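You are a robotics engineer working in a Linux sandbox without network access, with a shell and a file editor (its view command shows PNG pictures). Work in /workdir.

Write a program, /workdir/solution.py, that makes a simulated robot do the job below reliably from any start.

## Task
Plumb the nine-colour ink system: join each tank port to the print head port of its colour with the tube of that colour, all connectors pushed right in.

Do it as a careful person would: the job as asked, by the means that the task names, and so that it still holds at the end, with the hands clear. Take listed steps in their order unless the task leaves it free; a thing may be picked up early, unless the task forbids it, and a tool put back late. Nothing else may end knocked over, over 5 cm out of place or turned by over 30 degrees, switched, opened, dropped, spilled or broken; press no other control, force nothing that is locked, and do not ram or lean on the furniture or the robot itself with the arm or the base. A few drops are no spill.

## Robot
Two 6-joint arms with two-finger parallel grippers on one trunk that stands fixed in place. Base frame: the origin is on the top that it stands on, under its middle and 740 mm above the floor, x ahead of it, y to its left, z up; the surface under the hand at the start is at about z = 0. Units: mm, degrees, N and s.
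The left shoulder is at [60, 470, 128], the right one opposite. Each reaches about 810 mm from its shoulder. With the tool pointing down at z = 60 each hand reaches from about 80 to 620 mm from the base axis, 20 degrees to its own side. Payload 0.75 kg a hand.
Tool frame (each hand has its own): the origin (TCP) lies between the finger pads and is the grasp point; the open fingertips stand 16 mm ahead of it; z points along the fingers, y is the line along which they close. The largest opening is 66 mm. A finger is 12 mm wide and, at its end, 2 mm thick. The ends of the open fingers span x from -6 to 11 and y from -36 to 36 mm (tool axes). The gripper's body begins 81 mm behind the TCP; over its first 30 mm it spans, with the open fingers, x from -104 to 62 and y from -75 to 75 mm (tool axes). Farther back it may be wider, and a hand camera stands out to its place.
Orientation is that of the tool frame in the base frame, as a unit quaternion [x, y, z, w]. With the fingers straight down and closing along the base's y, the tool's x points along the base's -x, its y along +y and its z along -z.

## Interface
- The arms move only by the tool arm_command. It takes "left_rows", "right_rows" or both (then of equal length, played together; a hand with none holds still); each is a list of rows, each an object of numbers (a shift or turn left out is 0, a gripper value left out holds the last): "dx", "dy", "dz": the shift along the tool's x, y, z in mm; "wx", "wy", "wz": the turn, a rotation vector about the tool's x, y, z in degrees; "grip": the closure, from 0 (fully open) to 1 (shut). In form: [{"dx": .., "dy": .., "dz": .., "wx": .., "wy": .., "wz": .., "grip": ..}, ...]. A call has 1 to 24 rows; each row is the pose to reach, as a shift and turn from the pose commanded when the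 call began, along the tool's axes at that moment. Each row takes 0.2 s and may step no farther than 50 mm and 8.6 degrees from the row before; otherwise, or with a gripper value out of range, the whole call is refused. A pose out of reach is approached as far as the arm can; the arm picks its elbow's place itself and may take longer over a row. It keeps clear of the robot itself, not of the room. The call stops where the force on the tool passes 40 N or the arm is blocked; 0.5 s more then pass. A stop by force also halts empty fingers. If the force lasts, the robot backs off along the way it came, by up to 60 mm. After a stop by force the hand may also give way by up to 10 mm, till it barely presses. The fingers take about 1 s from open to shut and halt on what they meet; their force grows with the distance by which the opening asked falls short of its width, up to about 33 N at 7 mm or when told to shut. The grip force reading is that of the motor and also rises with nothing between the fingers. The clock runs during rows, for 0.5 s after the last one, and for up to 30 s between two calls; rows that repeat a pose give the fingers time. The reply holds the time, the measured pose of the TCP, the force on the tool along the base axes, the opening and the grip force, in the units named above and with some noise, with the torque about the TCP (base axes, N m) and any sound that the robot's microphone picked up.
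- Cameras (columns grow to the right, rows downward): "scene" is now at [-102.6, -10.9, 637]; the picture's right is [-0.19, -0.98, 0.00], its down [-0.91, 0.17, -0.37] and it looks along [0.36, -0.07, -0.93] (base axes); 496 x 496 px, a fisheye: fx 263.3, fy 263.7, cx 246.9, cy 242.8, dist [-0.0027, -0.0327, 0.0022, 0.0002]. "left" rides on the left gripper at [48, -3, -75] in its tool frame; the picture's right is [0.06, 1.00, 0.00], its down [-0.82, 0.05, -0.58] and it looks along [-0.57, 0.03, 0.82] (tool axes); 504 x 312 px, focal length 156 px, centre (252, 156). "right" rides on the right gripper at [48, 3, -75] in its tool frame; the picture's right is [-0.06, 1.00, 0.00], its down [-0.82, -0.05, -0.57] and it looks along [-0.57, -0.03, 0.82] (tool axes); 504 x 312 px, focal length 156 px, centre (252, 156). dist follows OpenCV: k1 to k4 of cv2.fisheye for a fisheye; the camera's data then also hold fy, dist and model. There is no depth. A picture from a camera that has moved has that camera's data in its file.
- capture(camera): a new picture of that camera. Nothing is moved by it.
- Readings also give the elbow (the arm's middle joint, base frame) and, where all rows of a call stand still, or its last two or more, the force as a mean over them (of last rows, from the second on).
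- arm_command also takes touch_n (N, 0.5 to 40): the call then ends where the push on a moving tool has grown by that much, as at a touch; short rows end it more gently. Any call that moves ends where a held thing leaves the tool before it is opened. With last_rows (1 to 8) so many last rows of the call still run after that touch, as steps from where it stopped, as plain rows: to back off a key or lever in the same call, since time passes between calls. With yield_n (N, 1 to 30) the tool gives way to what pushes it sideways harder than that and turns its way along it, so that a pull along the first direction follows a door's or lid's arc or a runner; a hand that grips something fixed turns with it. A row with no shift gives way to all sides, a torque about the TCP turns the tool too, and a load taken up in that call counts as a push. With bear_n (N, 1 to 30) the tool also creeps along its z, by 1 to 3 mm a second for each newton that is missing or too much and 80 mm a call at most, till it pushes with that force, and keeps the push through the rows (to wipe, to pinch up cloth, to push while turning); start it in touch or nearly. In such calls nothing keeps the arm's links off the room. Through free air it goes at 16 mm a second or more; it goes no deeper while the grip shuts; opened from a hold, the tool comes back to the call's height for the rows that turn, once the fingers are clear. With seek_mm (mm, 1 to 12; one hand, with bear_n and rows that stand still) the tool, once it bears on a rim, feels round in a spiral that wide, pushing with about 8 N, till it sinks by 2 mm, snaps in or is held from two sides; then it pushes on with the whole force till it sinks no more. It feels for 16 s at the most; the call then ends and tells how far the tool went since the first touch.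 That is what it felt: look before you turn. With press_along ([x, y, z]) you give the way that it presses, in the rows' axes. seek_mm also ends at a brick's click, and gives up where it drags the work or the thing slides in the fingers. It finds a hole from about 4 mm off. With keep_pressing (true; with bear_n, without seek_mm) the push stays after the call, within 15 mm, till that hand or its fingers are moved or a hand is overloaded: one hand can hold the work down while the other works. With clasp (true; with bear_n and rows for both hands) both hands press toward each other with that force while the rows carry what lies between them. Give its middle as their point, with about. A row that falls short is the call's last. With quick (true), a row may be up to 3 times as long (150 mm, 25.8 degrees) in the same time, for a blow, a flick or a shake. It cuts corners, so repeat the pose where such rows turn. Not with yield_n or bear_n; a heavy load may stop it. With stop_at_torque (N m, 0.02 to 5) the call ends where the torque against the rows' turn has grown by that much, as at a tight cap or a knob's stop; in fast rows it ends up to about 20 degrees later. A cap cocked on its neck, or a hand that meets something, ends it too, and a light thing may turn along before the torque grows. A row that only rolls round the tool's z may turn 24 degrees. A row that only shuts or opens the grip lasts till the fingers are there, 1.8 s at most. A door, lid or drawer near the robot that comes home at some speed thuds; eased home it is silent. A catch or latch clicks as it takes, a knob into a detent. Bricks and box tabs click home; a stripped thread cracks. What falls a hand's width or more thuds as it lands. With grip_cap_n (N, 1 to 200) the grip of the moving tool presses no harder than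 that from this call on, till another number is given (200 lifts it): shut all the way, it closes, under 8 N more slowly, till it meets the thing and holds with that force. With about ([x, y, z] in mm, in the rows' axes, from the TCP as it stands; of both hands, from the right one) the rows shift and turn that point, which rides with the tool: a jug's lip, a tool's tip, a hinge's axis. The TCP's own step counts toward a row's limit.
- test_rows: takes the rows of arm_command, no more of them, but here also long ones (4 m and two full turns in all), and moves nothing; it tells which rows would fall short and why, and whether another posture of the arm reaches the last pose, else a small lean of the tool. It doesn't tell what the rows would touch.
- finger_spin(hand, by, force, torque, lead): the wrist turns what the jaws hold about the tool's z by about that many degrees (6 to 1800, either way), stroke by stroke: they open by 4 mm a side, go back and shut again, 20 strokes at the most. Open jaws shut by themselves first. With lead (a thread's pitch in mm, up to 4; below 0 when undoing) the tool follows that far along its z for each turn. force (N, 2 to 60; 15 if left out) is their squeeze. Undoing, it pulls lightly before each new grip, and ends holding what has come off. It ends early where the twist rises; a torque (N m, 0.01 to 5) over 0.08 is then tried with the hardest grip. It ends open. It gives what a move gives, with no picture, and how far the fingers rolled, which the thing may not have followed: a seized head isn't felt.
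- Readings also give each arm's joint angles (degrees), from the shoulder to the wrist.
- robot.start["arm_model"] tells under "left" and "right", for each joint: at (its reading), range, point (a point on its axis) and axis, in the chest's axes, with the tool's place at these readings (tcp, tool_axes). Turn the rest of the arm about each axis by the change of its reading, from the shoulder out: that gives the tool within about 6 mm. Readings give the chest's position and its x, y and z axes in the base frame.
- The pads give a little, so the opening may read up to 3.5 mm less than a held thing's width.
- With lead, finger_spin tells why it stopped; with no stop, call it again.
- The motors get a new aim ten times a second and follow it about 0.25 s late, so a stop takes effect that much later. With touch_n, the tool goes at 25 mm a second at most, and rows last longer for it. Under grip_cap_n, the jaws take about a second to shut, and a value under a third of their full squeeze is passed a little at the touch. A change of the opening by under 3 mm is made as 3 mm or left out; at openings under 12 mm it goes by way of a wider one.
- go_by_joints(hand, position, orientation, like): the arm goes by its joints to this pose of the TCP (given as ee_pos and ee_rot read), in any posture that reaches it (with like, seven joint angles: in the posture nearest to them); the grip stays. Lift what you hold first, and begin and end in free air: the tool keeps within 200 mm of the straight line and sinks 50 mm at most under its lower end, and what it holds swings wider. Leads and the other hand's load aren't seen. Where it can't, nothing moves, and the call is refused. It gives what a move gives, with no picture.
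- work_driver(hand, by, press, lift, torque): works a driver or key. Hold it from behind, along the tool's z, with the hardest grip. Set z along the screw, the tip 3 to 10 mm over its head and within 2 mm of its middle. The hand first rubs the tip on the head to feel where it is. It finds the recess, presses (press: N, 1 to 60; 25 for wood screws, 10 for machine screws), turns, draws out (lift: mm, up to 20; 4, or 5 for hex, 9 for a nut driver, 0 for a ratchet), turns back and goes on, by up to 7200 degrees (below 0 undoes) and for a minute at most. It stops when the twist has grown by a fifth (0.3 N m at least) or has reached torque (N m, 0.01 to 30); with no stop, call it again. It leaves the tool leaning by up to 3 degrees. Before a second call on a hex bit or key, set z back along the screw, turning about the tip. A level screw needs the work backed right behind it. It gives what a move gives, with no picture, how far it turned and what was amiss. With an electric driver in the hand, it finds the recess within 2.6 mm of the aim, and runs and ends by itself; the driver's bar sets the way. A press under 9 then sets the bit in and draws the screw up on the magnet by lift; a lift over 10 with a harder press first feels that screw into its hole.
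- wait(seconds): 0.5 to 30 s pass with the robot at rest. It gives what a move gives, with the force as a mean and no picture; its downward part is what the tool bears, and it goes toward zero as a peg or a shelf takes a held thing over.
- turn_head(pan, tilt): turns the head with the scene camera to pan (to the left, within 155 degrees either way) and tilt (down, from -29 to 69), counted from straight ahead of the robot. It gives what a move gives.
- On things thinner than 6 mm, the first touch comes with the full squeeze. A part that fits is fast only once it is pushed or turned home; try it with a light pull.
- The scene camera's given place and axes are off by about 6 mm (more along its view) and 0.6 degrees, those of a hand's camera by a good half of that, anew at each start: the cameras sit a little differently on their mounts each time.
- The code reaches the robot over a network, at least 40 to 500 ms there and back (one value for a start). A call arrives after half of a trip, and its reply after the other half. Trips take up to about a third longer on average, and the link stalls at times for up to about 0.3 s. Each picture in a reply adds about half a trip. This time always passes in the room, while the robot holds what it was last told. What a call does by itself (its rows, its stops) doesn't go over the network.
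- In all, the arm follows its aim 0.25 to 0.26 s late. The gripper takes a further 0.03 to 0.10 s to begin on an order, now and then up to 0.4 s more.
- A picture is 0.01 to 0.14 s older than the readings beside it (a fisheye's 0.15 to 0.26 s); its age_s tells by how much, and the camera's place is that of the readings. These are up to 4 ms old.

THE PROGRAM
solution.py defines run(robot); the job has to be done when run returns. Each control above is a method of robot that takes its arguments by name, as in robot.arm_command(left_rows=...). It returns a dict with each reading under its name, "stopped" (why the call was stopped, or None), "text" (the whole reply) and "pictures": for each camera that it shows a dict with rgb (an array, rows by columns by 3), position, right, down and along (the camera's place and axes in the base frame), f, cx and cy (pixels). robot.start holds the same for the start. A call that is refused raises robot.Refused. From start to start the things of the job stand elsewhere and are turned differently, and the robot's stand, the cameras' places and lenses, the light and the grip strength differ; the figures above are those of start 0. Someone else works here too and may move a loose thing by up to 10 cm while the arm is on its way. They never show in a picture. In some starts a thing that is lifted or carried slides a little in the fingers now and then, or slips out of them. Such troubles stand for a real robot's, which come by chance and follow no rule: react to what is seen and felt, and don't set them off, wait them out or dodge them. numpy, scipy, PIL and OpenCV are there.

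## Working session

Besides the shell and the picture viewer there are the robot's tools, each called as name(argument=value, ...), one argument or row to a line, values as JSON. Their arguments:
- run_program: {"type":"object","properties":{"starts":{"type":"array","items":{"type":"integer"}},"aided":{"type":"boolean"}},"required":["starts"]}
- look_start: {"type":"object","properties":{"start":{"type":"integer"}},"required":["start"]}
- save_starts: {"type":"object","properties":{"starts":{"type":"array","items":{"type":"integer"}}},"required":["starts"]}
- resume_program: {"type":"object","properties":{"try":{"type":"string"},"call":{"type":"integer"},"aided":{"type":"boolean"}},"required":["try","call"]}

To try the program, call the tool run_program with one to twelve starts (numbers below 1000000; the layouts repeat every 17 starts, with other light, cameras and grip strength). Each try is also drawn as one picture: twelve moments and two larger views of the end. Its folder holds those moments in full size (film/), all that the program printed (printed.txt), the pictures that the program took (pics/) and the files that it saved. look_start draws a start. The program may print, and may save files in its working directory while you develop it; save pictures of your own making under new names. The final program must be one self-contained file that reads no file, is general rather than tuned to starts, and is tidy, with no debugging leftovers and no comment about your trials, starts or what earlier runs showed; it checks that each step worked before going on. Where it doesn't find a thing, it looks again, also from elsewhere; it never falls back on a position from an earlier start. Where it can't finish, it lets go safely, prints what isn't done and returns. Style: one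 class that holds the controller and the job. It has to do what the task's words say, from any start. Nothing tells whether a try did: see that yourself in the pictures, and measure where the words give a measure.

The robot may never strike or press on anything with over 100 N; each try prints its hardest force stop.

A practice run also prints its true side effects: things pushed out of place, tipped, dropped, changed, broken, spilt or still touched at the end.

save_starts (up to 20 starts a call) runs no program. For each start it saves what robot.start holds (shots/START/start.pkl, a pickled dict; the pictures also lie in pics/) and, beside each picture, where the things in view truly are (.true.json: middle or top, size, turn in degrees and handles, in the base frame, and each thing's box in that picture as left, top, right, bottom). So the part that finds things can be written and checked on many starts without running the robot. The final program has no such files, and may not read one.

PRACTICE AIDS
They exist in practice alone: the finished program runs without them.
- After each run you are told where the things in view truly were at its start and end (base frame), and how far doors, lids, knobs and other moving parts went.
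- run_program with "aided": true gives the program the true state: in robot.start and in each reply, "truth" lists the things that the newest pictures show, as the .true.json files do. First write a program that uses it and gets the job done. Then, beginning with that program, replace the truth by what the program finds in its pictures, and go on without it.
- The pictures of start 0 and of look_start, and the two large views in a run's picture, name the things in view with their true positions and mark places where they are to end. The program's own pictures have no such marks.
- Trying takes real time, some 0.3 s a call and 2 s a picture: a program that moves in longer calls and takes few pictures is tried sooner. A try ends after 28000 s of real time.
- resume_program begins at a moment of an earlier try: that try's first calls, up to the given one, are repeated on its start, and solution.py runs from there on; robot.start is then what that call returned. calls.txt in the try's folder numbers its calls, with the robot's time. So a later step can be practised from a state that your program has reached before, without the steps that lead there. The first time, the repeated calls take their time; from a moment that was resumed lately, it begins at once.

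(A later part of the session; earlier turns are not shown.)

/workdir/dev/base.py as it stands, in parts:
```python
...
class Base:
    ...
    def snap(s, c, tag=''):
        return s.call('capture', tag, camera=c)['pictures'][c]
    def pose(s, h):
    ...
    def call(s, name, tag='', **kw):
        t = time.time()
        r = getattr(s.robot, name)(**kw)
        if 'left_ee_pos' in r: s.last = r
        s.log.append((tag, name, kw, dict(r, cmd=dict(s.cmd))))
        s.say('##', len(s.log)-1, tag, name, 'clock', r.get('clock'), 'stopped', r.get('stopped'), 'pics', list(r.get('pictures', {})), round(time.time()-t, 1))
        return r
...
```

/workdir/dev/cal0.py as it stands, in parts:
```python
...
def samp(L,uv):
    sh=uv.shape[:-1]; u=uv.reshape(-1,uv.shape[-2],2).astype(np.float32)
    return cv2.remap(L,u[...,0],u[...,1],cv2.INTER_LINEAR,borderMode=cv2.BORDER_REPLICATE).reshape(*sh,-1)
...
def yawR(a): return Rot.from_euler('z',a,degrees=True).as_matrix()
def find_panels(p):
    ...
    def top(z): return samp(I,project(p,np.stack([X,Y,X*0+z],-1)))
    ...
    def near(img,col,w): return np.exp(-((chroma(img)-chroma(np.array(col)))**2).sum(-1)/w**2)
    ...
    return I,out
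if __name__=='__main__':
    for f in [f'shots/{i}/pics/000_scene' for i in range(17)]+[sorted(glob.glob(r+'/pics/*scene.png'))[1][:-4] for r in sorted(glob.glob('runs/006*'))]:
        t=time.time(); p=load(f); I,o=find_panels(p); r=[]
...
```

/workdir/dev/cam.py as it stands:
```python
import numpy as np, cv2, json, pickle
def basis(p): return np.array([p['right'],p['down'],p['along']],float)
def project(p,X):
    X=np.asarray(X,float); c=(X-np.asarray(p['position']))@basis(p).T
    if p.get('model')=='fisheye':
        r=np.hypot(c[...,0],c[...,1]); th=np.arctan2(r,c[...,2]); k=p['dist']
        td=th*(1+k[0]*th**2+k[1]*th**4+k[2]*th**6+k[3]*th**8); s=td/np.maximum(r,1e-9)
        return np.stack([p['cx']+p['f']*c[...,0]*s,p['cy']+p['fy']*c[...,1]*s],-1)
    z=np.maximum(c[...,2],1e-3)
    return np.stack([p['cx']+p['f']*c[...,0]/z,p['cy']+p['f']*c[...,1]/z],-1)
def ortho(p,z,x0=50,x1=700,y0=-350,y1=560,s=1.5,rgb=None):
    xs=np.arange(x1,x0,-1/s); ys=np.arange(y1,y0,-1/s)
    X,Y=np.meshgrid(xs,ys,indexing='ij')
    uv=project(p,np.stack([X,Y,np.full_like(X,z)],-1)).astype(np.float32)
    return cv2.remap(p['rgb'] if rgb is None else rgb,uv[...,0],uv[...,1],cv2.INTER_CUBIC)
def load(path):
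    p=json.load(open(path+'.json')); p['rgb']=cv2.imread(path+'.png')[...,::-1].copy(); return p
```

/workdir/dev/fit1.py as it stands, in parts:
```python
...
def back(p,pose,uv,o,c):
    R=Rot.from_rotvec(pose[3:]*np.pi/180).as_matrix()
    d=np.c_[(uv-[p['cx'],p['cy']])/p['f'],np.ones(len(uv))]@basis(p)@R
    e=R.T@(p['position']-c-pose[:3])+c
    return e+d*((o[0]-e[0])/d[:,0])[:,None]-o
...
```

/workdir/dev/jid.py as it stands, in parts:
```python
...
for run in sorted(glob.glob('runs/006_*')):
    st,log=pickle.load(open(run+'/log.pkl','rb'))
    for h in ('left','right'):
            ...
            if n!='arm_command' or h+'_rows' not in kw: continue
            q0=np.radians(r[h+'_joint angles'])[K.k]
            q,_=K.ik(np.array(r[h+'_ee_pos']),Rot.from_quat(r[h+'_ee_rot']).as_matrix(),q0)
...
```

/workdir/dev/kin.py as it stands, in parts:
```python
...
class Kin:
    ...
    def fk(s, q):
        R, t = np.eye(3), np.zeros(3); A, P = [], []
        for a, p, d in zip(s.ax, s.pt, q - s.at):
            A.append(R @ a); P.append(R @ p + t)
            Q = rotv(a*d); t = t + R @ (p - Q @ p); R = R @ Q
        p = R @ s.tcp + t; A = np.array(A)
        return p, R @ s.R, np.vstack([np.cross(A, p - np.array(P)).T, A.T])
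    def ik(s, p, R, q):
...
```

```bash
cd /workdir; python3 - <<'E'
s=open('dev/cal0.py').read()
s=s.replace("    pale=","""    P=cv2.blur(top(43),(7,9)); rel=P.mean(-1)/(cv2.blur(low,(5,3)).mean(-1)+.02)
    M=np.dstack([M,near(P,RGB[1],.035)*np.exp(-((rel-.8)/.3)**2),near(P,RGB[0],.1)*np.exp(-((rel-.25)/.25)**2)])
    pale=""")
open('dev/cal0.py','w').write(s)
E
python3 dev/cal0.py | cut -c1-110 | awk '{print $(NF-2),$(NF-1)}' | sort | uniq -c
cat > dev/cal1.py <<'E'
from cal0 import *
import pickle
ORD={'left':[0,1,2,3,4,5,6,7,8],'right':[1,0,3,2,6,4,8,5,7]}
def rv(w): return cv2.Rodrigues(np.asarray(w,float))[0]
def edges(order,pitch):
    P=[];N=[];S=[]
    for i,c in enumerate(order):
        y=(4-i)*pitch; s=np.log(1.05)-np.log(RGB[c]+.05)
        for z in np.linspace(28,59,6):
            for sg in (-1,1): P.append([0,y+sg*13,z]);N.append([0,sg,0]);S.append(s)
        for t in np.linspace(-9.5,9.5,4):
            P.append([0,y+t,25]);N.append([0,0,-1]);S.append(s)
            P.append([0,y+t,62.2]);N.append([0,0,1]);S.append(s)
    return np.array(P,float),np.array(N,float),np.array(S,np.float32)
def pix(p,Rc,c,X):
    v=(X-c)@Rc; z=np.maximum(v[...,2:],1e-3)
    return v[...,:2]/z*p['f']+np.array([p['cx'],p['cy']],np.float32)
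def fit_view(p,Rc,c,piv,E,sd,rng):
    P,N,S=E; I=p['rgb'].astype(np.float32); L=np.log(cv2.GaussianBlur(I,(0,0),0.7)+6)
    uv=pix(p,Rc,c,P); m=(((P-c)@Rc)[:,2]>30)&(uv>-40).all(1)&(uv<[544,352]).all(1)&(np.linalg.norm(P-c,axis=1)<330)
    P,N,S=P[m],N[m],S[m]
    if len(P)<20: return None
    def moved(x):
        R=Rot.from_rotvec(np.radians(x[...,3:])).as_matrix()
        return R@Rc,R@(c-piv)+piv+x[...,:3]
    mu=np.zeros(6);C=np.diag(sd**2.); w=1/(0.25*(S**2).sum(-1))
    for d in [5,5,4,4,3,3,2.5,2,2,1.5,1.5]:
        X=rng.multivariate_normal(mu,C,600); R,t=moved(X); R=R.astype(np.float32);t=t[:,None].astype(np.float32)
        D=samp(L,pix(p,R,t,(P+min(d,2)*N).astype(np.float32)))-samp(L,pix(p,R,t,(P-d*N).astype(np.float32)))-S
        sc=np.exp(-np.einsum('knc,knc->kn',D,D)*w).sum(1)-0.5*((X/sd)**2).sum(1)
        e=X[np.argsort(-sc)[:30]]; mu=e.mean(0); C=np.cov(e.T)*1.4+np.diag([.03]*6)
    t=np.linspace(-2,2,17)
    for it in range(4):
        R,cc=moved(mu)
        pr=samp(I,pix(p,R,cc,P[:,None]+t[:,None]*N[:,None]))
        a=pr[:,:3].mean(1);b=pr[:,-3:].mean(1); D=np.log(b+6)-np.log(a+6)-S
        off=2.125-(((pr-a[:,None])*(b-a)[:,None]).sum(-1)/(((b-a)**2).sum(-1)[:,None]+1e-6)).sum(1)*0.25
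        uv=pix(p,R,cc,P); ok=((D**2).sum(-1)*w<1.3)&(abs(off)<1.3)&(uv>4).all(1)&(uv<[499,307]).all(1)
        if ok.sum()<12: return None
        seen=pix(p,R,cc,P+off[:,None]*N)[ok]
        tg=pix(p,R,cc,P+np.cross(N,[1,0,0]))[ok]-uv[ok]; n=tg[:,::-1]*[1,-1]/np.linalg.norm(tg,axis=1)[:,None]
        f=lambda x:((pix(p,*moved(x),P[ok])-seen)*n).sum(1)
        r=f(mu); J=np.array([f(mu+.01*e)-r for e in np.eye(6)]).T/.01
        W=1/(1+(r/.5)**2)/.4**2
        H=J.T@(W[:,None]*J); mu=mu-np.linalg.solve(H+np.diag(1/sd**2.),J.T@(W*r)+mu/sd**2.)
    return (*moved(mu),H,ok.sum(),np.median(abs(r)),mu)
def views(run):
    st,log=pickle.load(open(run+'/log.pkl','rb')); V=[];last=st
    for tag,n,kw,r in log:
        if n!='capture': last=r if 'left_ee_pos' in r else last
        else: V.append((kw['camera'],r['pictures'][kw['camera']],last))
    return st,V
class Arm:
    def __init__(s,st,h):
        s.K=Kin(st,h); s.h=h; p=st['pictures'][h]; R=Rot.from_quat(st[h+'_ee_rot']).as_matrix()
        s.Rc=Rot.from_matrix(R.T@basis(p).T).as_matrix(); s.c=R.T@(p['position']-st[h+'_ee_pos'])
    def q(s,l):
        return s.K.ik(np.array(l[s.h+'_ee_pos']),Rot.from_quat(l[s.h+'_ee_rot']).as_matrix(),np.radians(l[s.h+'_joint angles'])[s.K.k])[0]
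    def tool(s,q,x):
        J=s.K.fk(q)[2]; g=J[2]
        sag=np.array([0,(g[1]-g[4])/400,(g[2]-g[4])/300,g[3]/200,g[4]/200,0])
        p,R,_=s.K.fk(q+np.radians(x[:6]+sag*np.r_[0,x[15:19],0]))
        return p+x[6:9],R
    def cam(s,q,x):
        p,R=s.tool(q,x); return R@rv(np.radians(x[9:12]))@s.Rc,p+R@(s.c+x[12:15]),p
if __name__=='__main__':
  rng=np.random.default_rng(0); ALL={}
  for run in sorted(glob.glob('runs/006*')):
    st,V=views(run); I,pan=find_panels(V[0][1])
    for h,(s,x,y,a),pitch in zip(('left','right'),pan,(38,30)):
        P,N,S=edges(ORD[h],pitch); E=(P@yawR(a).T+[x,y,0],N@yawR(a).T,S); A=Arm(st,h)
        W=[(p,A.q(l)) for c,p,l in V if c==h]; W=W[1:8] if h=='left' else W[2:8]
        x=np.zeros(19); SD=np.array([1,1,1,2,2,4,8,8,5,.4,.4,.4,3,3,3,.5,.5,.5,.5]); obs=[]; t0=time.time()
        for p,q in W:
            Rc,c,piv=A.cam(q,x); sd=np.array([9,9,7,3,3,4.]) if not obs else np.array([3,3,3,1.5,1.5,1.5])
            F=[fit_view(p,Rc,c,piv,E,sd,rng) for _ in range(3 if not obs else 1)]; F=[f for f in F if f]
            if not F: print('  miss'); continue
            f=max(F,key=lambda f:f[3]); 
            Hi=np.linalg.inv(np.linalg.inv(f[2]+np.eye(6)*1e-4)+np.diag([.3,.3,.3,.1,.1,.1])**2)
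            obs.append((q,f[0],f[1],piv+f[5][:3],np.linalg.cholesky(Hi).T,f[3]))
            def res(x,raw=False):
                r=[]
                for q,R,c,piv,U,n in obs:
                    R2,c2,_=A.cam(q,x); dR=R2@R.T
                    e=np.r_[c2+dR@(piv-c)-piv,np.degrees(cv2.Rodrigues(dR)[0].ravel())]; r.append(e if raw else U@e)
                return np.array(r) if raw else np.r_[np.concatenate(r),x/SD]
            x=least_squares(res,x,max_nfev=5).x
        print(run[9:],h,[int(o[5]) for o in obs],'rms',np.sqrt((res(x,True)**2).mean(0)),round(time.time()-t0,1)); print('    ',x)
        ALL[run,h]=(x,obs)
  pickle.dump(ALL,open('dev/cal1.pkl','wb'))
E
OMP_NUM_THREADS=1 python3 dev/cal1.py
```

```text
     24 ['012345678', '103264857']
      1 ] ['012345678',
start0 left [105, 67, 103, 110, 115, 91, 38] rms [0.42 0.35 0.32 0.09 0.16 0.17] 1.6
     [-0.01  1.13 -0.68 -0.14 -0.01  5.12  8.33  8.37 -1.85 -0.49 -0.38 -0.04 -0.31 -0.65  3.98  0.46  0.26  0.42  0.25]
start0 right [94, 69, 93, 118, 100, 46] rms [0.54 0.32 0.39 0.03 0.15 0.11] 1.3
     [ 0.23  0.12  0.79 -1.09 -2.37 -1.03  5.64 -2.11  2.43 -0.11 -0.2  -0.    0.   -0.42  3.4   0.1   0.04 -0.68  0.33]
start10 left [93, 74, 108, 111, 99, 86, 47] rms [0.32 0.27 0.4  0.12 0.3  0.09] 1.6
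     [-0.33  1.24 -0.12  1.4  -3.84 -2.93 -8.21  2.91  0.23 -0.24 -0.31  0.03 -1.21  0.16 -0.43  0.76  0.48 -0.12  0.07]
start10 right [77, 77, 70, 118, 75, 41] rms [0.48 0.26 0.58 0.11 0.56 0.22] 1.5
     [ 0.23  0.22  0.64  0.23 -0.69 -2.44  8.13 -5.47  4.25 -0.17 -0.11 -0.01 -0.27 -0.78 -1.37  0.1  -0.06  0.21  0.07]
start12 left [75, 76, 97, 105, 98, 84, 33] rms [0.37 0.4  0.25 0.12 0.24 0.14] 1.5
     [-0.32  0.83  0.01  0.96  0.28 -1.5   2.84  2.67  1.01 -0.28 -0.03  0.05 -3.66 -1.8   5.17  0.27  0.29  0.45  0.07]
start12 right [84, 76, 78, 114, 78, 37] rms [0.51 0.3  1.2  0.26 0.61 0.25] 1.6
     [-0.1  -0.59  0.45 -0.84  0.73  1.11  3.32  0.63 -2.24 -0.34 -0.31  0.01 -1.86  0.26  3.29 -0.16 -0.08 -1.    0.43]
start14 left [91, 78, 92, 81, 100, 54, 38] rms [0.33 0.16 0.39 0.13 0.23 0.09] 2.1
     [-1.05  0.06  0.52  0.29  1.29  1.49  8.4  -5.49  1.52  0.39  0.28  0.    1.37 -1.16 -2.78 -0.17  0.01 -0.04 -0.03]
start14 right [107, 80, 65, 106, 69, 43] rms [0.14 0.19 0.54 0.14 0.25 0.09] 1.5
     [-1.22  0.32  0.5   4.69 -0.33  0.01  2.03 -1.33  0.72  0.01  0.03  0.02  4.99 -0.83 -2.81  0.42  0.14  0.38 -0.02]
start2 left [85, 60, 88, 72, 96, 42, 36] rms [0.19 0.19 0.46 0.25 0.4  0.12] 2.2
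     [-0.76  0.49  0.19  2.59 -0.36  2.81 21.27 22.78  2.4   0.32 -0.01 -0.04  3.96  0.36 -9.48  0.29  0.03 -0.48 -0.29]
start2 right [81, 69, 90, 119, 98, 54] rms [0.46 0.64 0.35 0.23 0.14 0.4 ] 1.8
     [  0.68  -0.75   0.53  -2.71  -0.73  -2.69  16.66 -19.49  -1.68  -0.18  -0.08  -0.02  -2.59  -0.65  -1.04  -0.57  -0.14   0.03  -0.41]
start4 left [68, 82, 87, 78, 88, 43, 38] rms [0.5  0.28 0.49 0.14 0.52 0.2 ] 1.6
     [-0.1   1.25 -0.41  0.19  0.16 -2.91 10.31  3.65  1.24  0.11  0.18 -0.01 -1.19  2.52  0.9   0.48  0.33 -0.1  -0.01]
start4 right [101, 84, 89, 115, 90, 45] rms [0.35 0.25 0.22 0.08 0.1  0.09] 1.5
     [-0.35  0.06  0.52  1.13 -1.02  1.71  6.09  1.76  1.2   0.    0.02  0.01 -0.82  0.47  0.69  0.04  0.14 -0.18  0.16]
start7 left [70, 81, 93, 86, 74, 66, 56] rms [0.37 0.67 0.46 0.32 0.33 0.5 ] 1.5
     [ 0.32  1.79 -0.28  0.36  2.29 -4.55  0.75  7.95  4.24 -0.27  0.28 -0.04  0.09  5.55 -2.06  0.64  0.14  0.76  0.1 ]
start7 right [64, 88, 73, 145, 77, 44] rms [0.83 0.21 0.74 0.17 0.6  0.11] 1.2
     [  0.65   0.1    0.29  -1.09  -1.74   0.36 -10.84   7.12   0.6    0.05  -0.43   0.     2.45   0.18  -5.45   0.11   0.08  -0.18   0.21]
start8 left [100, 79, 100, 106, 102, 57, 42] rms [0.27 0.3  0.33 0.12 0.3  0.13] 1.6
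     [-0.57  1.36 -0.39  2.58 -1.4  -2.54 -4.69 12.75 -0.1   0.28  0.18  0.11  5.28 -5.78 -6.42  0.72  0.51 -0.07 -0.12]
start8 right [97, 82, 98, 116, 95, 41] rms [0.32 0.2  0.34 0.06 0.21 0.13] 1.6
     [ 0.73  0.15  0.39 -0.36 -2.22  1.99 -7.6   7.36  1.2  -0.24  0.38 -0.01 -1.04  1.94 -1.52  0.17  0.21  0.02  0.25]
```

```bash
cd /workdir; ls; ls dev runs; cat dev/kin.py; cat dev/base.py; cat dev/cam.py
```

```text
dev
pics
runs
shots
solution.py
start0
dev:
base.py
cal0.py
cal1.pkl
cal1.py
cam.py
fit1.pkl
fit1.py
fit2.py
jid.py
kin.py
sheet.py

runs:
002_start0
003_start0
004_start0
005_start0
006_start0
006_start10
006_start12
006_start14
006_start2
006_start4
006_start7
006_start8
007_start0
007_start1
import numpy as np
from scipy.spatial.transform import Rotation as Rot
def rotv(v): return Rot.from_rotvec(v).as_matrix()
class Kin:
    def __init__(s, start, h):
        m = start['arm_model'][h]; k = [i for i,r in enumerate(m['range']) if r[1] > r[0]]
        s.k = k
        s.at = np.radians(m['at'])[k]; s.rng = np.radians(m['range'])[k]
        s.pt = np.array(m['point'])[k] + start['chest position']; s.ax = np.array(m['axis'])[k]
        s.ax /= np.linalg.norm(s.ax, axis=1)[:, None]
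        s.tcp = np.array(m['tcp']) + start['chest position']; s.R = Rot.from_matrix(np.array(m['tool_axes']).T).as_matrix()
    def fk(s, q):
        R, t = np.eye(3), np.zeros(3); A, P = [], []
        for a, p, d in zip(s.ax, s.pt, q - s.at):
            A.append(R @ a); P.append(R @ p + t)
            Q = rotv(a*d); t = t + R @ (p - Q @ p); R = R @ Q
        p = R @ s.tcp + t; A = np.array(A)
        return p, R @ s.R, np.vstack([np.cross(A, p - np.array(P)).T, A.T])
    def ik(s, p, R, q):
        q = np.array(q, float); W = np.array([1,1,1,200,200,200.])
        for _ in range(60):
            p0, R0, J = s.fk(q)
            e = np.r_[p - p0, Rot.from_matrix(R @ R0.T).as_rotvec()] * W
            if np.linalg.norm(e) < 1e-3: break
            J = J * W[:, None]
            d = np.linalg.solve(J.T @ J + 1*np.eye(6), J.T @ e)
            q = np.clip(q + d * min(1, 0.3/np.abs(d).max()), s.rng[:,0], s.rng[:,1])
        return q, np.linalg.norm(e)
import pickle, time
import numpy as np
from scipy.spatial.transform import Rotation as Rot

def tool_R(yaw, pitch, roll=0):
    down = np.array([[-1,0,0],[0,1,0],[0,0,-1.]])
    return Rot.from_euler('ZXY', [yaw, roll, -pitch], degrees=True).as_matrix() @ down

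class Base:
    def __init__(s, robot):
        s.robot = robot; s.last = robot.start; s.log = []
        s.cmd = {h: s.pose(h) for h in ('left', 'right')}
    def say(s, *a):
        print(*a, file=open('notes.txt', 'a'))
    def snap(s, c, tag=''):
        return s.call('capture', tag, camera=c)['pictures'][c]
    def pose(s, h):
        return np.array(s.last[h+'_ee_pos']), Rot.from_quat(s.last[h+'_ee_rot']).as_matrix()
    def rows(s, h, p, R, step=40, ang=8, grip=None):
        p0, R0 = s.cmd[h]; s.cmd[h] = (np.array(p, float), R)
        d = R0.T @ (np.array(p) - p0); w = Rot.from_matrix(R0.T @ R).as_rotvec(degrees=True)
        n = int(max(1, np.ceil(np.linalg.norm(d)/step), np.ceil(np.linalg.norm(w)/ang)))
        out = []
        for i in range(1, n+1):
            t = i/n
            r = dict(zip(('dx','dy','dz','wx','wy','wz'), map(float, np.r_[d*t, w*t])))
            if grip is not None: r['grip'] = grip
            out.append(r)
        return out
    def call(s, name, tag='', **kw):
        t = time.time()
        r = getattr(s.robot, name)(**kw)
        if 'left_ee_pos' in r: s.last = r
        s.log.append((tag, name, kw, dict(r, cmd=dict(s.cmd))))
        s.say('##', len(s.log)-1, tag, name, 'clock', r.get('clock'), 'stopped', r.get('stopped'), 'pics', list(r.get('pictures', {})), round(time.time()-t, 1))
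        return r
    def move(s, h, p, R, tag='', step=40, grip=None, **kw):
        r = s.call('arm_command', tag, **{h+'_rows': s.rows(h, p, R, step, grip=grip)}, **kw)
        q, Q = s.pose(h)
        s.say('   err', np.round(q-p, 1), np.round(Rot.from_matrix(Q @ R.T).as_rotvec(degrees=True), 1), 'F', r[h+'_wrist_force'], 'w', r[h+'_grip_width'], 'q', r[h+'_joint angles'])
        return r
    def save(s):
        pickle.dump((s.robot.start, s.log), open('log.pkl', 'wb'))
import numpy as np, cv2, json, pickle
def basis(p): return np.array([p['right'],p['down'],p['along']],float)
def project(p,X):
    X=np.asarray(X,float); c=(X-np.asarray(p['position']))@basis(p).T
    if p.get('model')=='fisheye':
        r=np.hypot(c[...,0],c[...,1]); th=np.arctan2(r,c[...,2]); k=p['dist']
        td=th*(1+k[0]*th**2+k[1]*th**4+k[2]*th**6+k[3]*th**8); s=td/np.maximum(r,1e-9)
        return np.stack([p['cx']+p['f']*c[...,0]*s,p['cy']+p['fy']*c[...,1]*s],-1)
    z=np.maximum(c[...,2],1e-3)
    return np.stack([p['cx']+p['f']*c[...,0]/z,p['cy']+p['f']*c[...,1]/z],-1)
def ortho(p,z,x0=50,x1=700,y0=-350,y1=560,s=1.5,rgb=None):
    xs=np.arange(x1,x0,-1/s); ys=np.arange(y1,y0,-1/s)
    X,Y=np.meshgrid(xs,ys,indexing='ij')
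    uv=project(p,np.stack([X,Y,np.full_like(X,z)],-1)).astype(np.float32)
    return cv2.remap(p['rgb'] if rgb is None else rgb,uv[...,0],uv[...,1],cv2.INTER_CUBIC)
def load(path):
    p=json.load(open(path+'.json')); p['rgb']=cv2.imread(path+'.png')[...,::-1].copy(); return p
```

```bash
cd /workdir; cat dev/cal0.py; cat dev/cal1.py; cat dev/sheet.py
```

```text
import sys,glob,time; sys.path.insert(0,'dev')
from cam import *
from kin import *
from scipy.optimize import linear_sum_assignment, least_squares
np.set_printoptions(precision=2,suppress=True,linewidth=220)
COL=dict(black=(.16,.16,.18),grey=(.62,.62,.64),blue=(.14,.35,.85),teal=(.15,.72,.68),red=(.85,.15,.22),pink=(1,.6,.78),yellow=(1,.88,.15),orange=(1,.5,.15),green=(.2,.65,.22))
NAMES=list(COL); RGB=np.array([COL[n] for n in NAMES]); TABLE=np.array([.84,1,1.14])
def samp(L,uv):
    sh=uv.shape[:-1]; u=uv.reshape(-1,uv.shape[-2],2).astype(np.float32)
    return cv2.remap(L,u[...,0],u[...,1],cv2.INTER_LINEAR,borderMode=cv2.BORDER_REPLICATE).reshape(*sh,-1)
def chroma(c): return c/(c.sum(-1,keepdims=True)+1e-6)
def yawR(a): return Rot.from_euler('z',a,degrees=True).as_matrix()
def find_panels(p):
    xs=np.arange(150,750,2.);ys=np.arange(-550,700,2.)
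    X,Y=np.meshgrid(xs,ys,indexing='ij')
    I=p['rgb'].astype(np.float32)
    def top(z): return samp(I,project(p,np.stack([X,Y,X*0+z],-1)))
    t=np.median(top(0)[:150,175:500].reshape(-1,3),0); I=I*(TABLE/t).astype(np.float32)
    C=chroma(cv2.blur(top(43),(7,9)))
    M=np.exp(-((C[:,:,None]-chroma(RGB[2:]))**2).sum(-1)/0.15**2)
    def near(img,col,w): return np.exp(-((chroma(img)-chroma(np.array(col)))**2).sum(-1)/w**2)
    low=top(19); floor=np.roll(top(0),4,0); roof=np.roll(top(66),-5,0)
    Wm=near(low,(1.,1,1),0.05)+near(floor,TABLE,0.03)+np.clip(1.5*(1-roof.mean(-1)/(low.mean(-1)+.05)),0,1)*near(roof,(1.,1,1),.08)
    P=cv2.blur(top(43),(7,9)); rel=P.mean(-1)/(cv2.blur(low,(5,3)).mean(-1)+.02)
    M=np.dstack([M,near(P,RGB[1],.035)*np.exp(-((rel-.8)/.3)**2),near(P,RGB[0],.1)*np.exp(-((rel-.25)/.25)**2)])
    pale=np.log(cv2.blur(top(43),(1,9)).min(-1)+.05)
    out=[]; free=np.ones(X.shape)
    for pitch in (38,30):
        best=(-1,)
        for a in np.arange(-25,25.1,1):
            d=np.rint(np.outer(4.5-np.arange(19)/2,yawR(a)[:2,1])*pitch/2).astype(int)
            sl=lambda A,k:A[40+k[0]:-40+k[0],90+k[1]:-90+k[1]]
            s=np.max([sl(M,k) for k in d[1::2]],0).sum(-1)+sum(sl(Wm,k) for k in d[1::2])*.5
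            for i in range(1,18,2):
                s=s+np.clip(np.minimum(sl(pale,d[i-1]),sl(pale,d[i+1]))-sl(pale,d[i]),-.3,.3)*2
            s=s*sl(free,(0,0))
            i,j=np.unravel_index(s.argmax(),s.shape)
            if s[i,j]>best[0]: best=(s[i,j],xs[i+40],ys[j+90],a)
        out.append(best); free[np.hypot(X-best[1],Y-best[2])<250]=0
    return I,out
if __name__=='__main__':
    for f in [f'shots/{i}/pics/000_scene' for i in range(17)]+[sorted(glob.glob(r+'/pics/*scene.png'))[1][:-4] for r in sorted(glob.glob('runs/006*'))]:
        t=time.time(); p=load(f); I,o=find_panels(p); r=[]
        for (s,x,y,a),pitch in zip(o,(38,30)):
            P=np.array([[[0,(4-i)*pitch+u,43+v] for u in (-5,0,5) for v in (-6,0,6)] for i in range(9)])@yawR(a).T+[x,y,0]
            c=samp(I,project(p,P)).mean(1)
            cost=((chroma(c)[:,None]-chroma(RGB))**2).sum(-1)+0.01*(np.log(c.mean(1)/c.mean())[:,None]-np.log(RGB.mean(1)/RGB.mean()))**2
            r.append(''.join(map(str,linear_sum_assignment(cost)[1])))
        print(f[:22],np.array(o).ravel(),r,round(time.time()-t,1))
from cal0 import *
import pickle
ORD={'left':[0,1,2,3,4,5,6,7,8],'right':[1,0,3,2,6,4,8,5,7]}
def rv(w): return cv2.Rodrigues(np.asarray(w,float))[0]
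def edges(order,pitch):
    P=[];N=[];S=[]
    for i,c in enumerate(order):
        y=(4-i)*pitch; s=np.log(1.05)-np.log(RGB[c]+.05)
        for z in np.linspace(28,59,6):
            for sg in (-1,1): P.append([0,y+sg*13,z]);N.append([0,sg,0]);S.append(s)
        for t in np.linspace(-9.5,9.5,4):
            P.append([0,y+t,25]);N.append([0,0,-1]);S.append(s)
            P.append([0,y+t,62.2]);N.append([0,0,1]);S.append(s)
    return np.array(P,float),np.array(N,float),np.array(S,np.float32)
def pix(p,Rc,c,X):
    v=(X-c)@Rc; z=np.maximum(v[...,2:],1e-3)
    return v[...,:2]/z*p['f']+np.array([p['cx'],p['cy']],np.float32)
def fit_view(p,Rc,c,piv,E,sd,rng):
    P,N,S=E; I=p['rgb'].astype(np.float32); L=np.log(cv2.GaussianBlur(I,(0,0),0.7)+6)
    uv=pix(p,Rc,c,P); m=(((P-c)@Rc)[:,2]>30)&(uv>-40).all(1)&(uv<[544,352]).all(1)&(np.linalg.norm(P-c,axis=1)<330)
    P,N,S=P[m],N[m],S[m]
    if len(P)<20: return None
    def moved(x):
        R=Rot.from_rotvec(np.radians(x[...,3:])).as_matrix()
        return R@Rc,R@(c-piv)+piv+x[...,:3]
    mu=np.zeros(6);C=np.diag(sd**2.); w=1/(0.25*(S**2).sum(-1))
    for d in [5,5,4,4,3,3,2.5,2,2,1.5,1.5]:
        X=rng.multivariate_normal(mu,C,600); R,t=moved(X); R=R.astype(np.float32);t=t[:,None].astype(np.float32)
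        D=samp(L,pix(p,R,t,(P+min(d,2)*N).astype(np.float32)))-samp(L,pix(p,R,t,(P-d*N).astype(np.float32)))-S
        sc=np.exp(-np.einsum('knc,knc->kn',D,D)*w).sum(1)-0.5*((X/sd)**2).sum(1)
        e=X[np.argsort(-sc)[:30]]; mu=e.mean(0); C=np.cov(e.T)*1.4+np.diag([.03]*6)
    t=np.linspace(-2,2,17)
    for it in range(4):
        R,cc=moved(mu)
        pr=samp(I,pix(p,R,cc,P[:,None]+t[:,None]*N[:,None]))
        a=pr[:,:3].mean(1);b=pr[:,-3:].mean(1); D=np.log(b+6)-np.log(a+6)-S
        off=2.125-(((pr-a[:,None])*(b-a)[:,None]).sum(-1)/(((b-a)**2).sum(-1)[:,None]+1e-6)).sum(1)*0.25
        uv=pix(p,R,cc,P); ok=((D**2).sum(-1)*w<1.3)&(abs(off)<1.3)&(uv>4).all(1)&(uv<[499,307]).all(1)
        if ok.sum()<12: return None
        seen=pix(p,R,cc,P+off[:,None]*N)[ok]
        tg=pix(p,R,cc,P+np.cross(N,[1,0,0]))[ok]-uv[ok]; n=tg[:,::-1]*[1,-1]/np.linalg.norm(tg,axis=1)[:,None]
        f=lambda x:((pix(p,*moved(x),P[ok])-seen)*n).sum(1)
        r=f(mu); J=np.array([f(mu+.01*e)-r for e in np.eye(6)]).T/.01
        W=1/(1+(r/.5)**2)/.4**2
        H=J.T@(W[:,None]*J); mu=mu-np.linalg.solve(H+np.diag(1/sd**2.),J.T@(W*r)+mu/sd**2.)
    return (*moved(mu),H,ok.sum(),np.median(abs(r)),mu)
def views(run):
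    st,log=pickle.load(open(run+'/log.pkl','rb')); V=[];last=st
    for tag,n,kw,r in log:
        if n!='capture': last=r if 'left_ee_pos' in r else last
        else: V.append((kw['camera'],r['pictures'][kw['camera']],last))
    return st,V
class Arm:
    def __init__(s,st,h):
        s.K=Kin(st,h); s.h=h; p=st['pictures'][h]; R=Rot.from_quat(st[h+'_ee_rot']).as_matrix()
        s.Rc=Rot.from_matrix(R.T@basis(p).T).as_matrix(); s.c=R.T@(p['position']-st[h+'_ee_pos'])
    def q(s,l):
        return s.K.ik(np.array(l[s.h+'_ee_pos']),Rot.from_quat(l[s.h+'_ee_rot']).as_matrix(),np.radians(l[s.h+'_joint angles'])[s.K.k])[0]
    def tool(s,q,x):
        J=s.K.fk(q)[2]; g=J[2]
        sag=np.array([0,(g[1]-g[4])/400,(g[2]-g[4])/300,g[3]/200,g[4]/200,0])
        p,R,_=s.K.fk(q+np.radians(x[:6]+sag*np.r_[0,x[15:19],0]))
        return p+x[6:9],R
    def cam(s,q,x):
        p,R=s.tool(q,x); return R@rv(np.radians(x[9:12]))@s.Rc,p+R@(s.c+x[12:15]),p
if __name__=='__main__':
  rng=np.random.default_rng(0); ALL={}
  for run in sorted(glob.glob('runs/006*')):
    st,V=views(run); I,pan=find_panels(V[0][1])
    for h,(s,x,y,a),pitch in zip(('left','right'),pan,(38,30)):
        P,N,S=edges(ORD[h],pitch); E=(P@yawR(a).T+[x,y,0],N@yawR(a).T,S); A=Arm(st,h)
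        W=[(p,A.q(l)) for c,p,l in V if c==h]; W=W[1:8] if h=='left' else W[2:8]
        x=np.zeros(19); SD=np.array([1,1,1,2,2,4,8,8,5,.4,.4,.4,3,3,3,.5,.5,.5,.5]); obs=[]; t0=time.time()
        for p,q in W:
            Rc,c,piv=A.cam(q,x); sd=np.array([9,9,7,3,3,4.]) if not obs else np.array([3,3,3,1.5,1.5,1.5])
            F=[fit_view(p,Rc,c,piv,E,sd,rng) for _ in range(3 if not obs else 1)]; F=[f for f in F if f]
            if not F: print('  miss'); continue
            f=max(F,key=lambda f:f[3]); 
            Hi=np.linalg.inv(np.linalg.inv(f[2]+np.eye(6)*1e-4)+np.diag([.3,.3,.3,.1,.1,.1])**2)
            obs.append((q,f[0],f[1],piv+f[5][:3],np.linalg.cholesky(Hi).T,f[3]))
            def res(x,raw=False):
                r=[]
                for q,R,c,piv,U,n in obs:
                    R2,c2,_=A.cam(q,x); dR=R2@R.T
                    e=np.r_[c2+dR@(piv-c)-piv,np.degrees(cv2.Rodrigues(dR)[0].ravel())]; r.append(e if raw else U@e)
                return np.array(r) if raw else np.r_[np.concatenate(r),x/SD]
            x=least_squares(res,x,max_nfev=5).x
        print(run[9:],h,[int(o[5]) for o in obs],'rms',np.sqrt((res(x,True)**2).mean(0)),round(time.time()-t0,1)); print('    ',x)
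        ALL[run,h]=(x,obs)
  pickle.dump(ALL,open('dev/cal1.pkl','wb'))
import sys,cv2,glob,numpy as np
def sheet(ims,out,cols=3,scale=1.3,labels=None):
    ims=[cv2.resize(i,None,fx=scale,fy=scale,interpolation=cv2.INTER_CUBIC) for i in ims]
    H=max(i.shape[0] for i in ims);W=max(i.shape[1] for i in ims)
    o=np.zeros((H*((len(ims)+cols-1)//cols),W*cols,3),np.uint8)
    for k,i in enumerate(ims):
        if labels: cv2.putText(i,str(labels[k]),(4,14),0,0.5,(0,255,255),1)
        o[k//cols*H:k//cols*H+i.shape[0],k%cols*W:k%cols*W+i.shape[1]]=i
    cv2.imwrite(out,o)
if __name__=='__main__':
    run=sys.argv[1]
    if run=='last': run=sorted(glob.glob('runs/*'))[-1]
    fs=sorted(glob.glob(run+'/pics/*.png'),key=lambda f:int(f.split('/')[-1].split('_')[0]))[3:]
    a,b=int(sys.argv[2]),int(sys.argv[3]); fs=fs[a:b or None]
    ims=[cv2.imread(f)[::-1,::-1].copy() if 'scene' not in f else cv2.imread(f)[30:342] for f in fs]
    sheet(ims,'pics/a.png',int(sys.argv[4]) if len(sys.argv)>4 else 3,float(sys.argv[5]) if len(sys.argv)>5 else 1.3,[f.split('/')[-1] for f in fs])
```

View /workdir/start0/pics/000_scene.png

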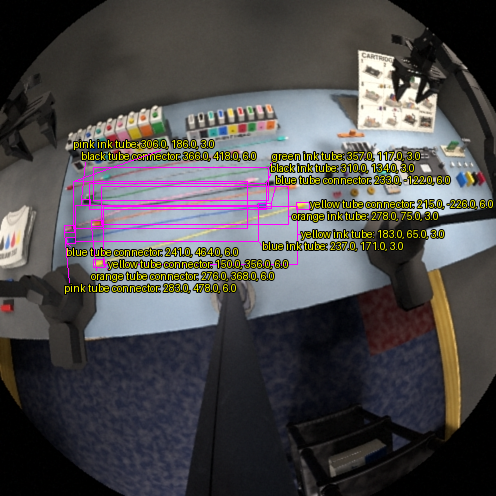

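```bash
cd /workdir; python3 dev/sheet.py runs/006_start0 0 30 5 0.78; ls runs/006_start0/pics | head -80 | tr '\n' ' '; cat runs/006_start0/notes.txt | grep '##' | cut -c1-80 | head -70 | awk '{print $2,$3,$4}' | tr '\n' ';'
```

```text
000_left.json 000_left.png 000_right.json 000_right.png 000_scene.json 000_scene.png 004_scene.json 004_scene.png 006_left.json 006_left.png 008_left.json 008_left.png 011_left.json 011_left.png 013_left.json 013_left.png 016_left.json 016_left.png 018_left.json 018_left.png 021_left.json 021_left.png 023_left.json 023_left.png 025_left.json 025_left.png 028_left.json 028_left.png 030_left.json 030_left.png 032_left.json 032_left.png 035_left.json 035_left.png 037_left.json 037_left.png 041_left.json 041_left.png 043_right.json 043_right.png 046_right.json 046_right.png 048_right.json 048_right.png 050_right.json 050_right.png 053_right.json 053_right.png 055_right.json 055_right.png 058_right.json 058_right.png 060_right.json 060_right.png 062_right.json 062_right.png 065_right.json 065_right.png 067_right.json 067_right.png 069_right.json 069_right.png 072_right.json 072_right.png 074_right.json 074_right.png 0 arm_command clock;1 turn_head clock;2 wait clock;3 capture clock;4 arm_command clock;5 capture clock;6 arm_command clock;7 capture clock;8 arm_command clock;9 capture clock;10 arm_command clock;11 capture clock;12 arm_command clock;13 capture clock;14 arm_command clock;15 capture clock;16 arm_command clock;17 capture clock;18 arm_command clock;19 capture clock;20 arm_command clock;21 capture clock;22 arm_command clock;23 capture clock;24 arm_command clock;25 capture clock;26 arm_command clock;27 capture clock;28 arm_command clock;29 capture clock;30 arm_command clock;31 capture clock;32 arm_command clock;33 arm_command clock;34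 capture clock;35 arm_command clock;36 capture clock;37 arm_command clock;38 capture clock;39 arm_command clock;40 capture clock;41 arm_command clock;42 capture clock;43 arm_command clock;44 capture clock;45 arm_command clock;46 capture clock;47 arm_command clock;48 capture clock;49 arm_command clock;50 capture clock;51 arm_command clock;52 capture clock;53 arm_command clock;54 capture clock;55 arm_command clock;56 capture clock;57 arm_command clock;58 capture clock;59 arm_command clock;60 capture clock;61 arm_command clock;62 capture clock;63 arm_command clock;
```

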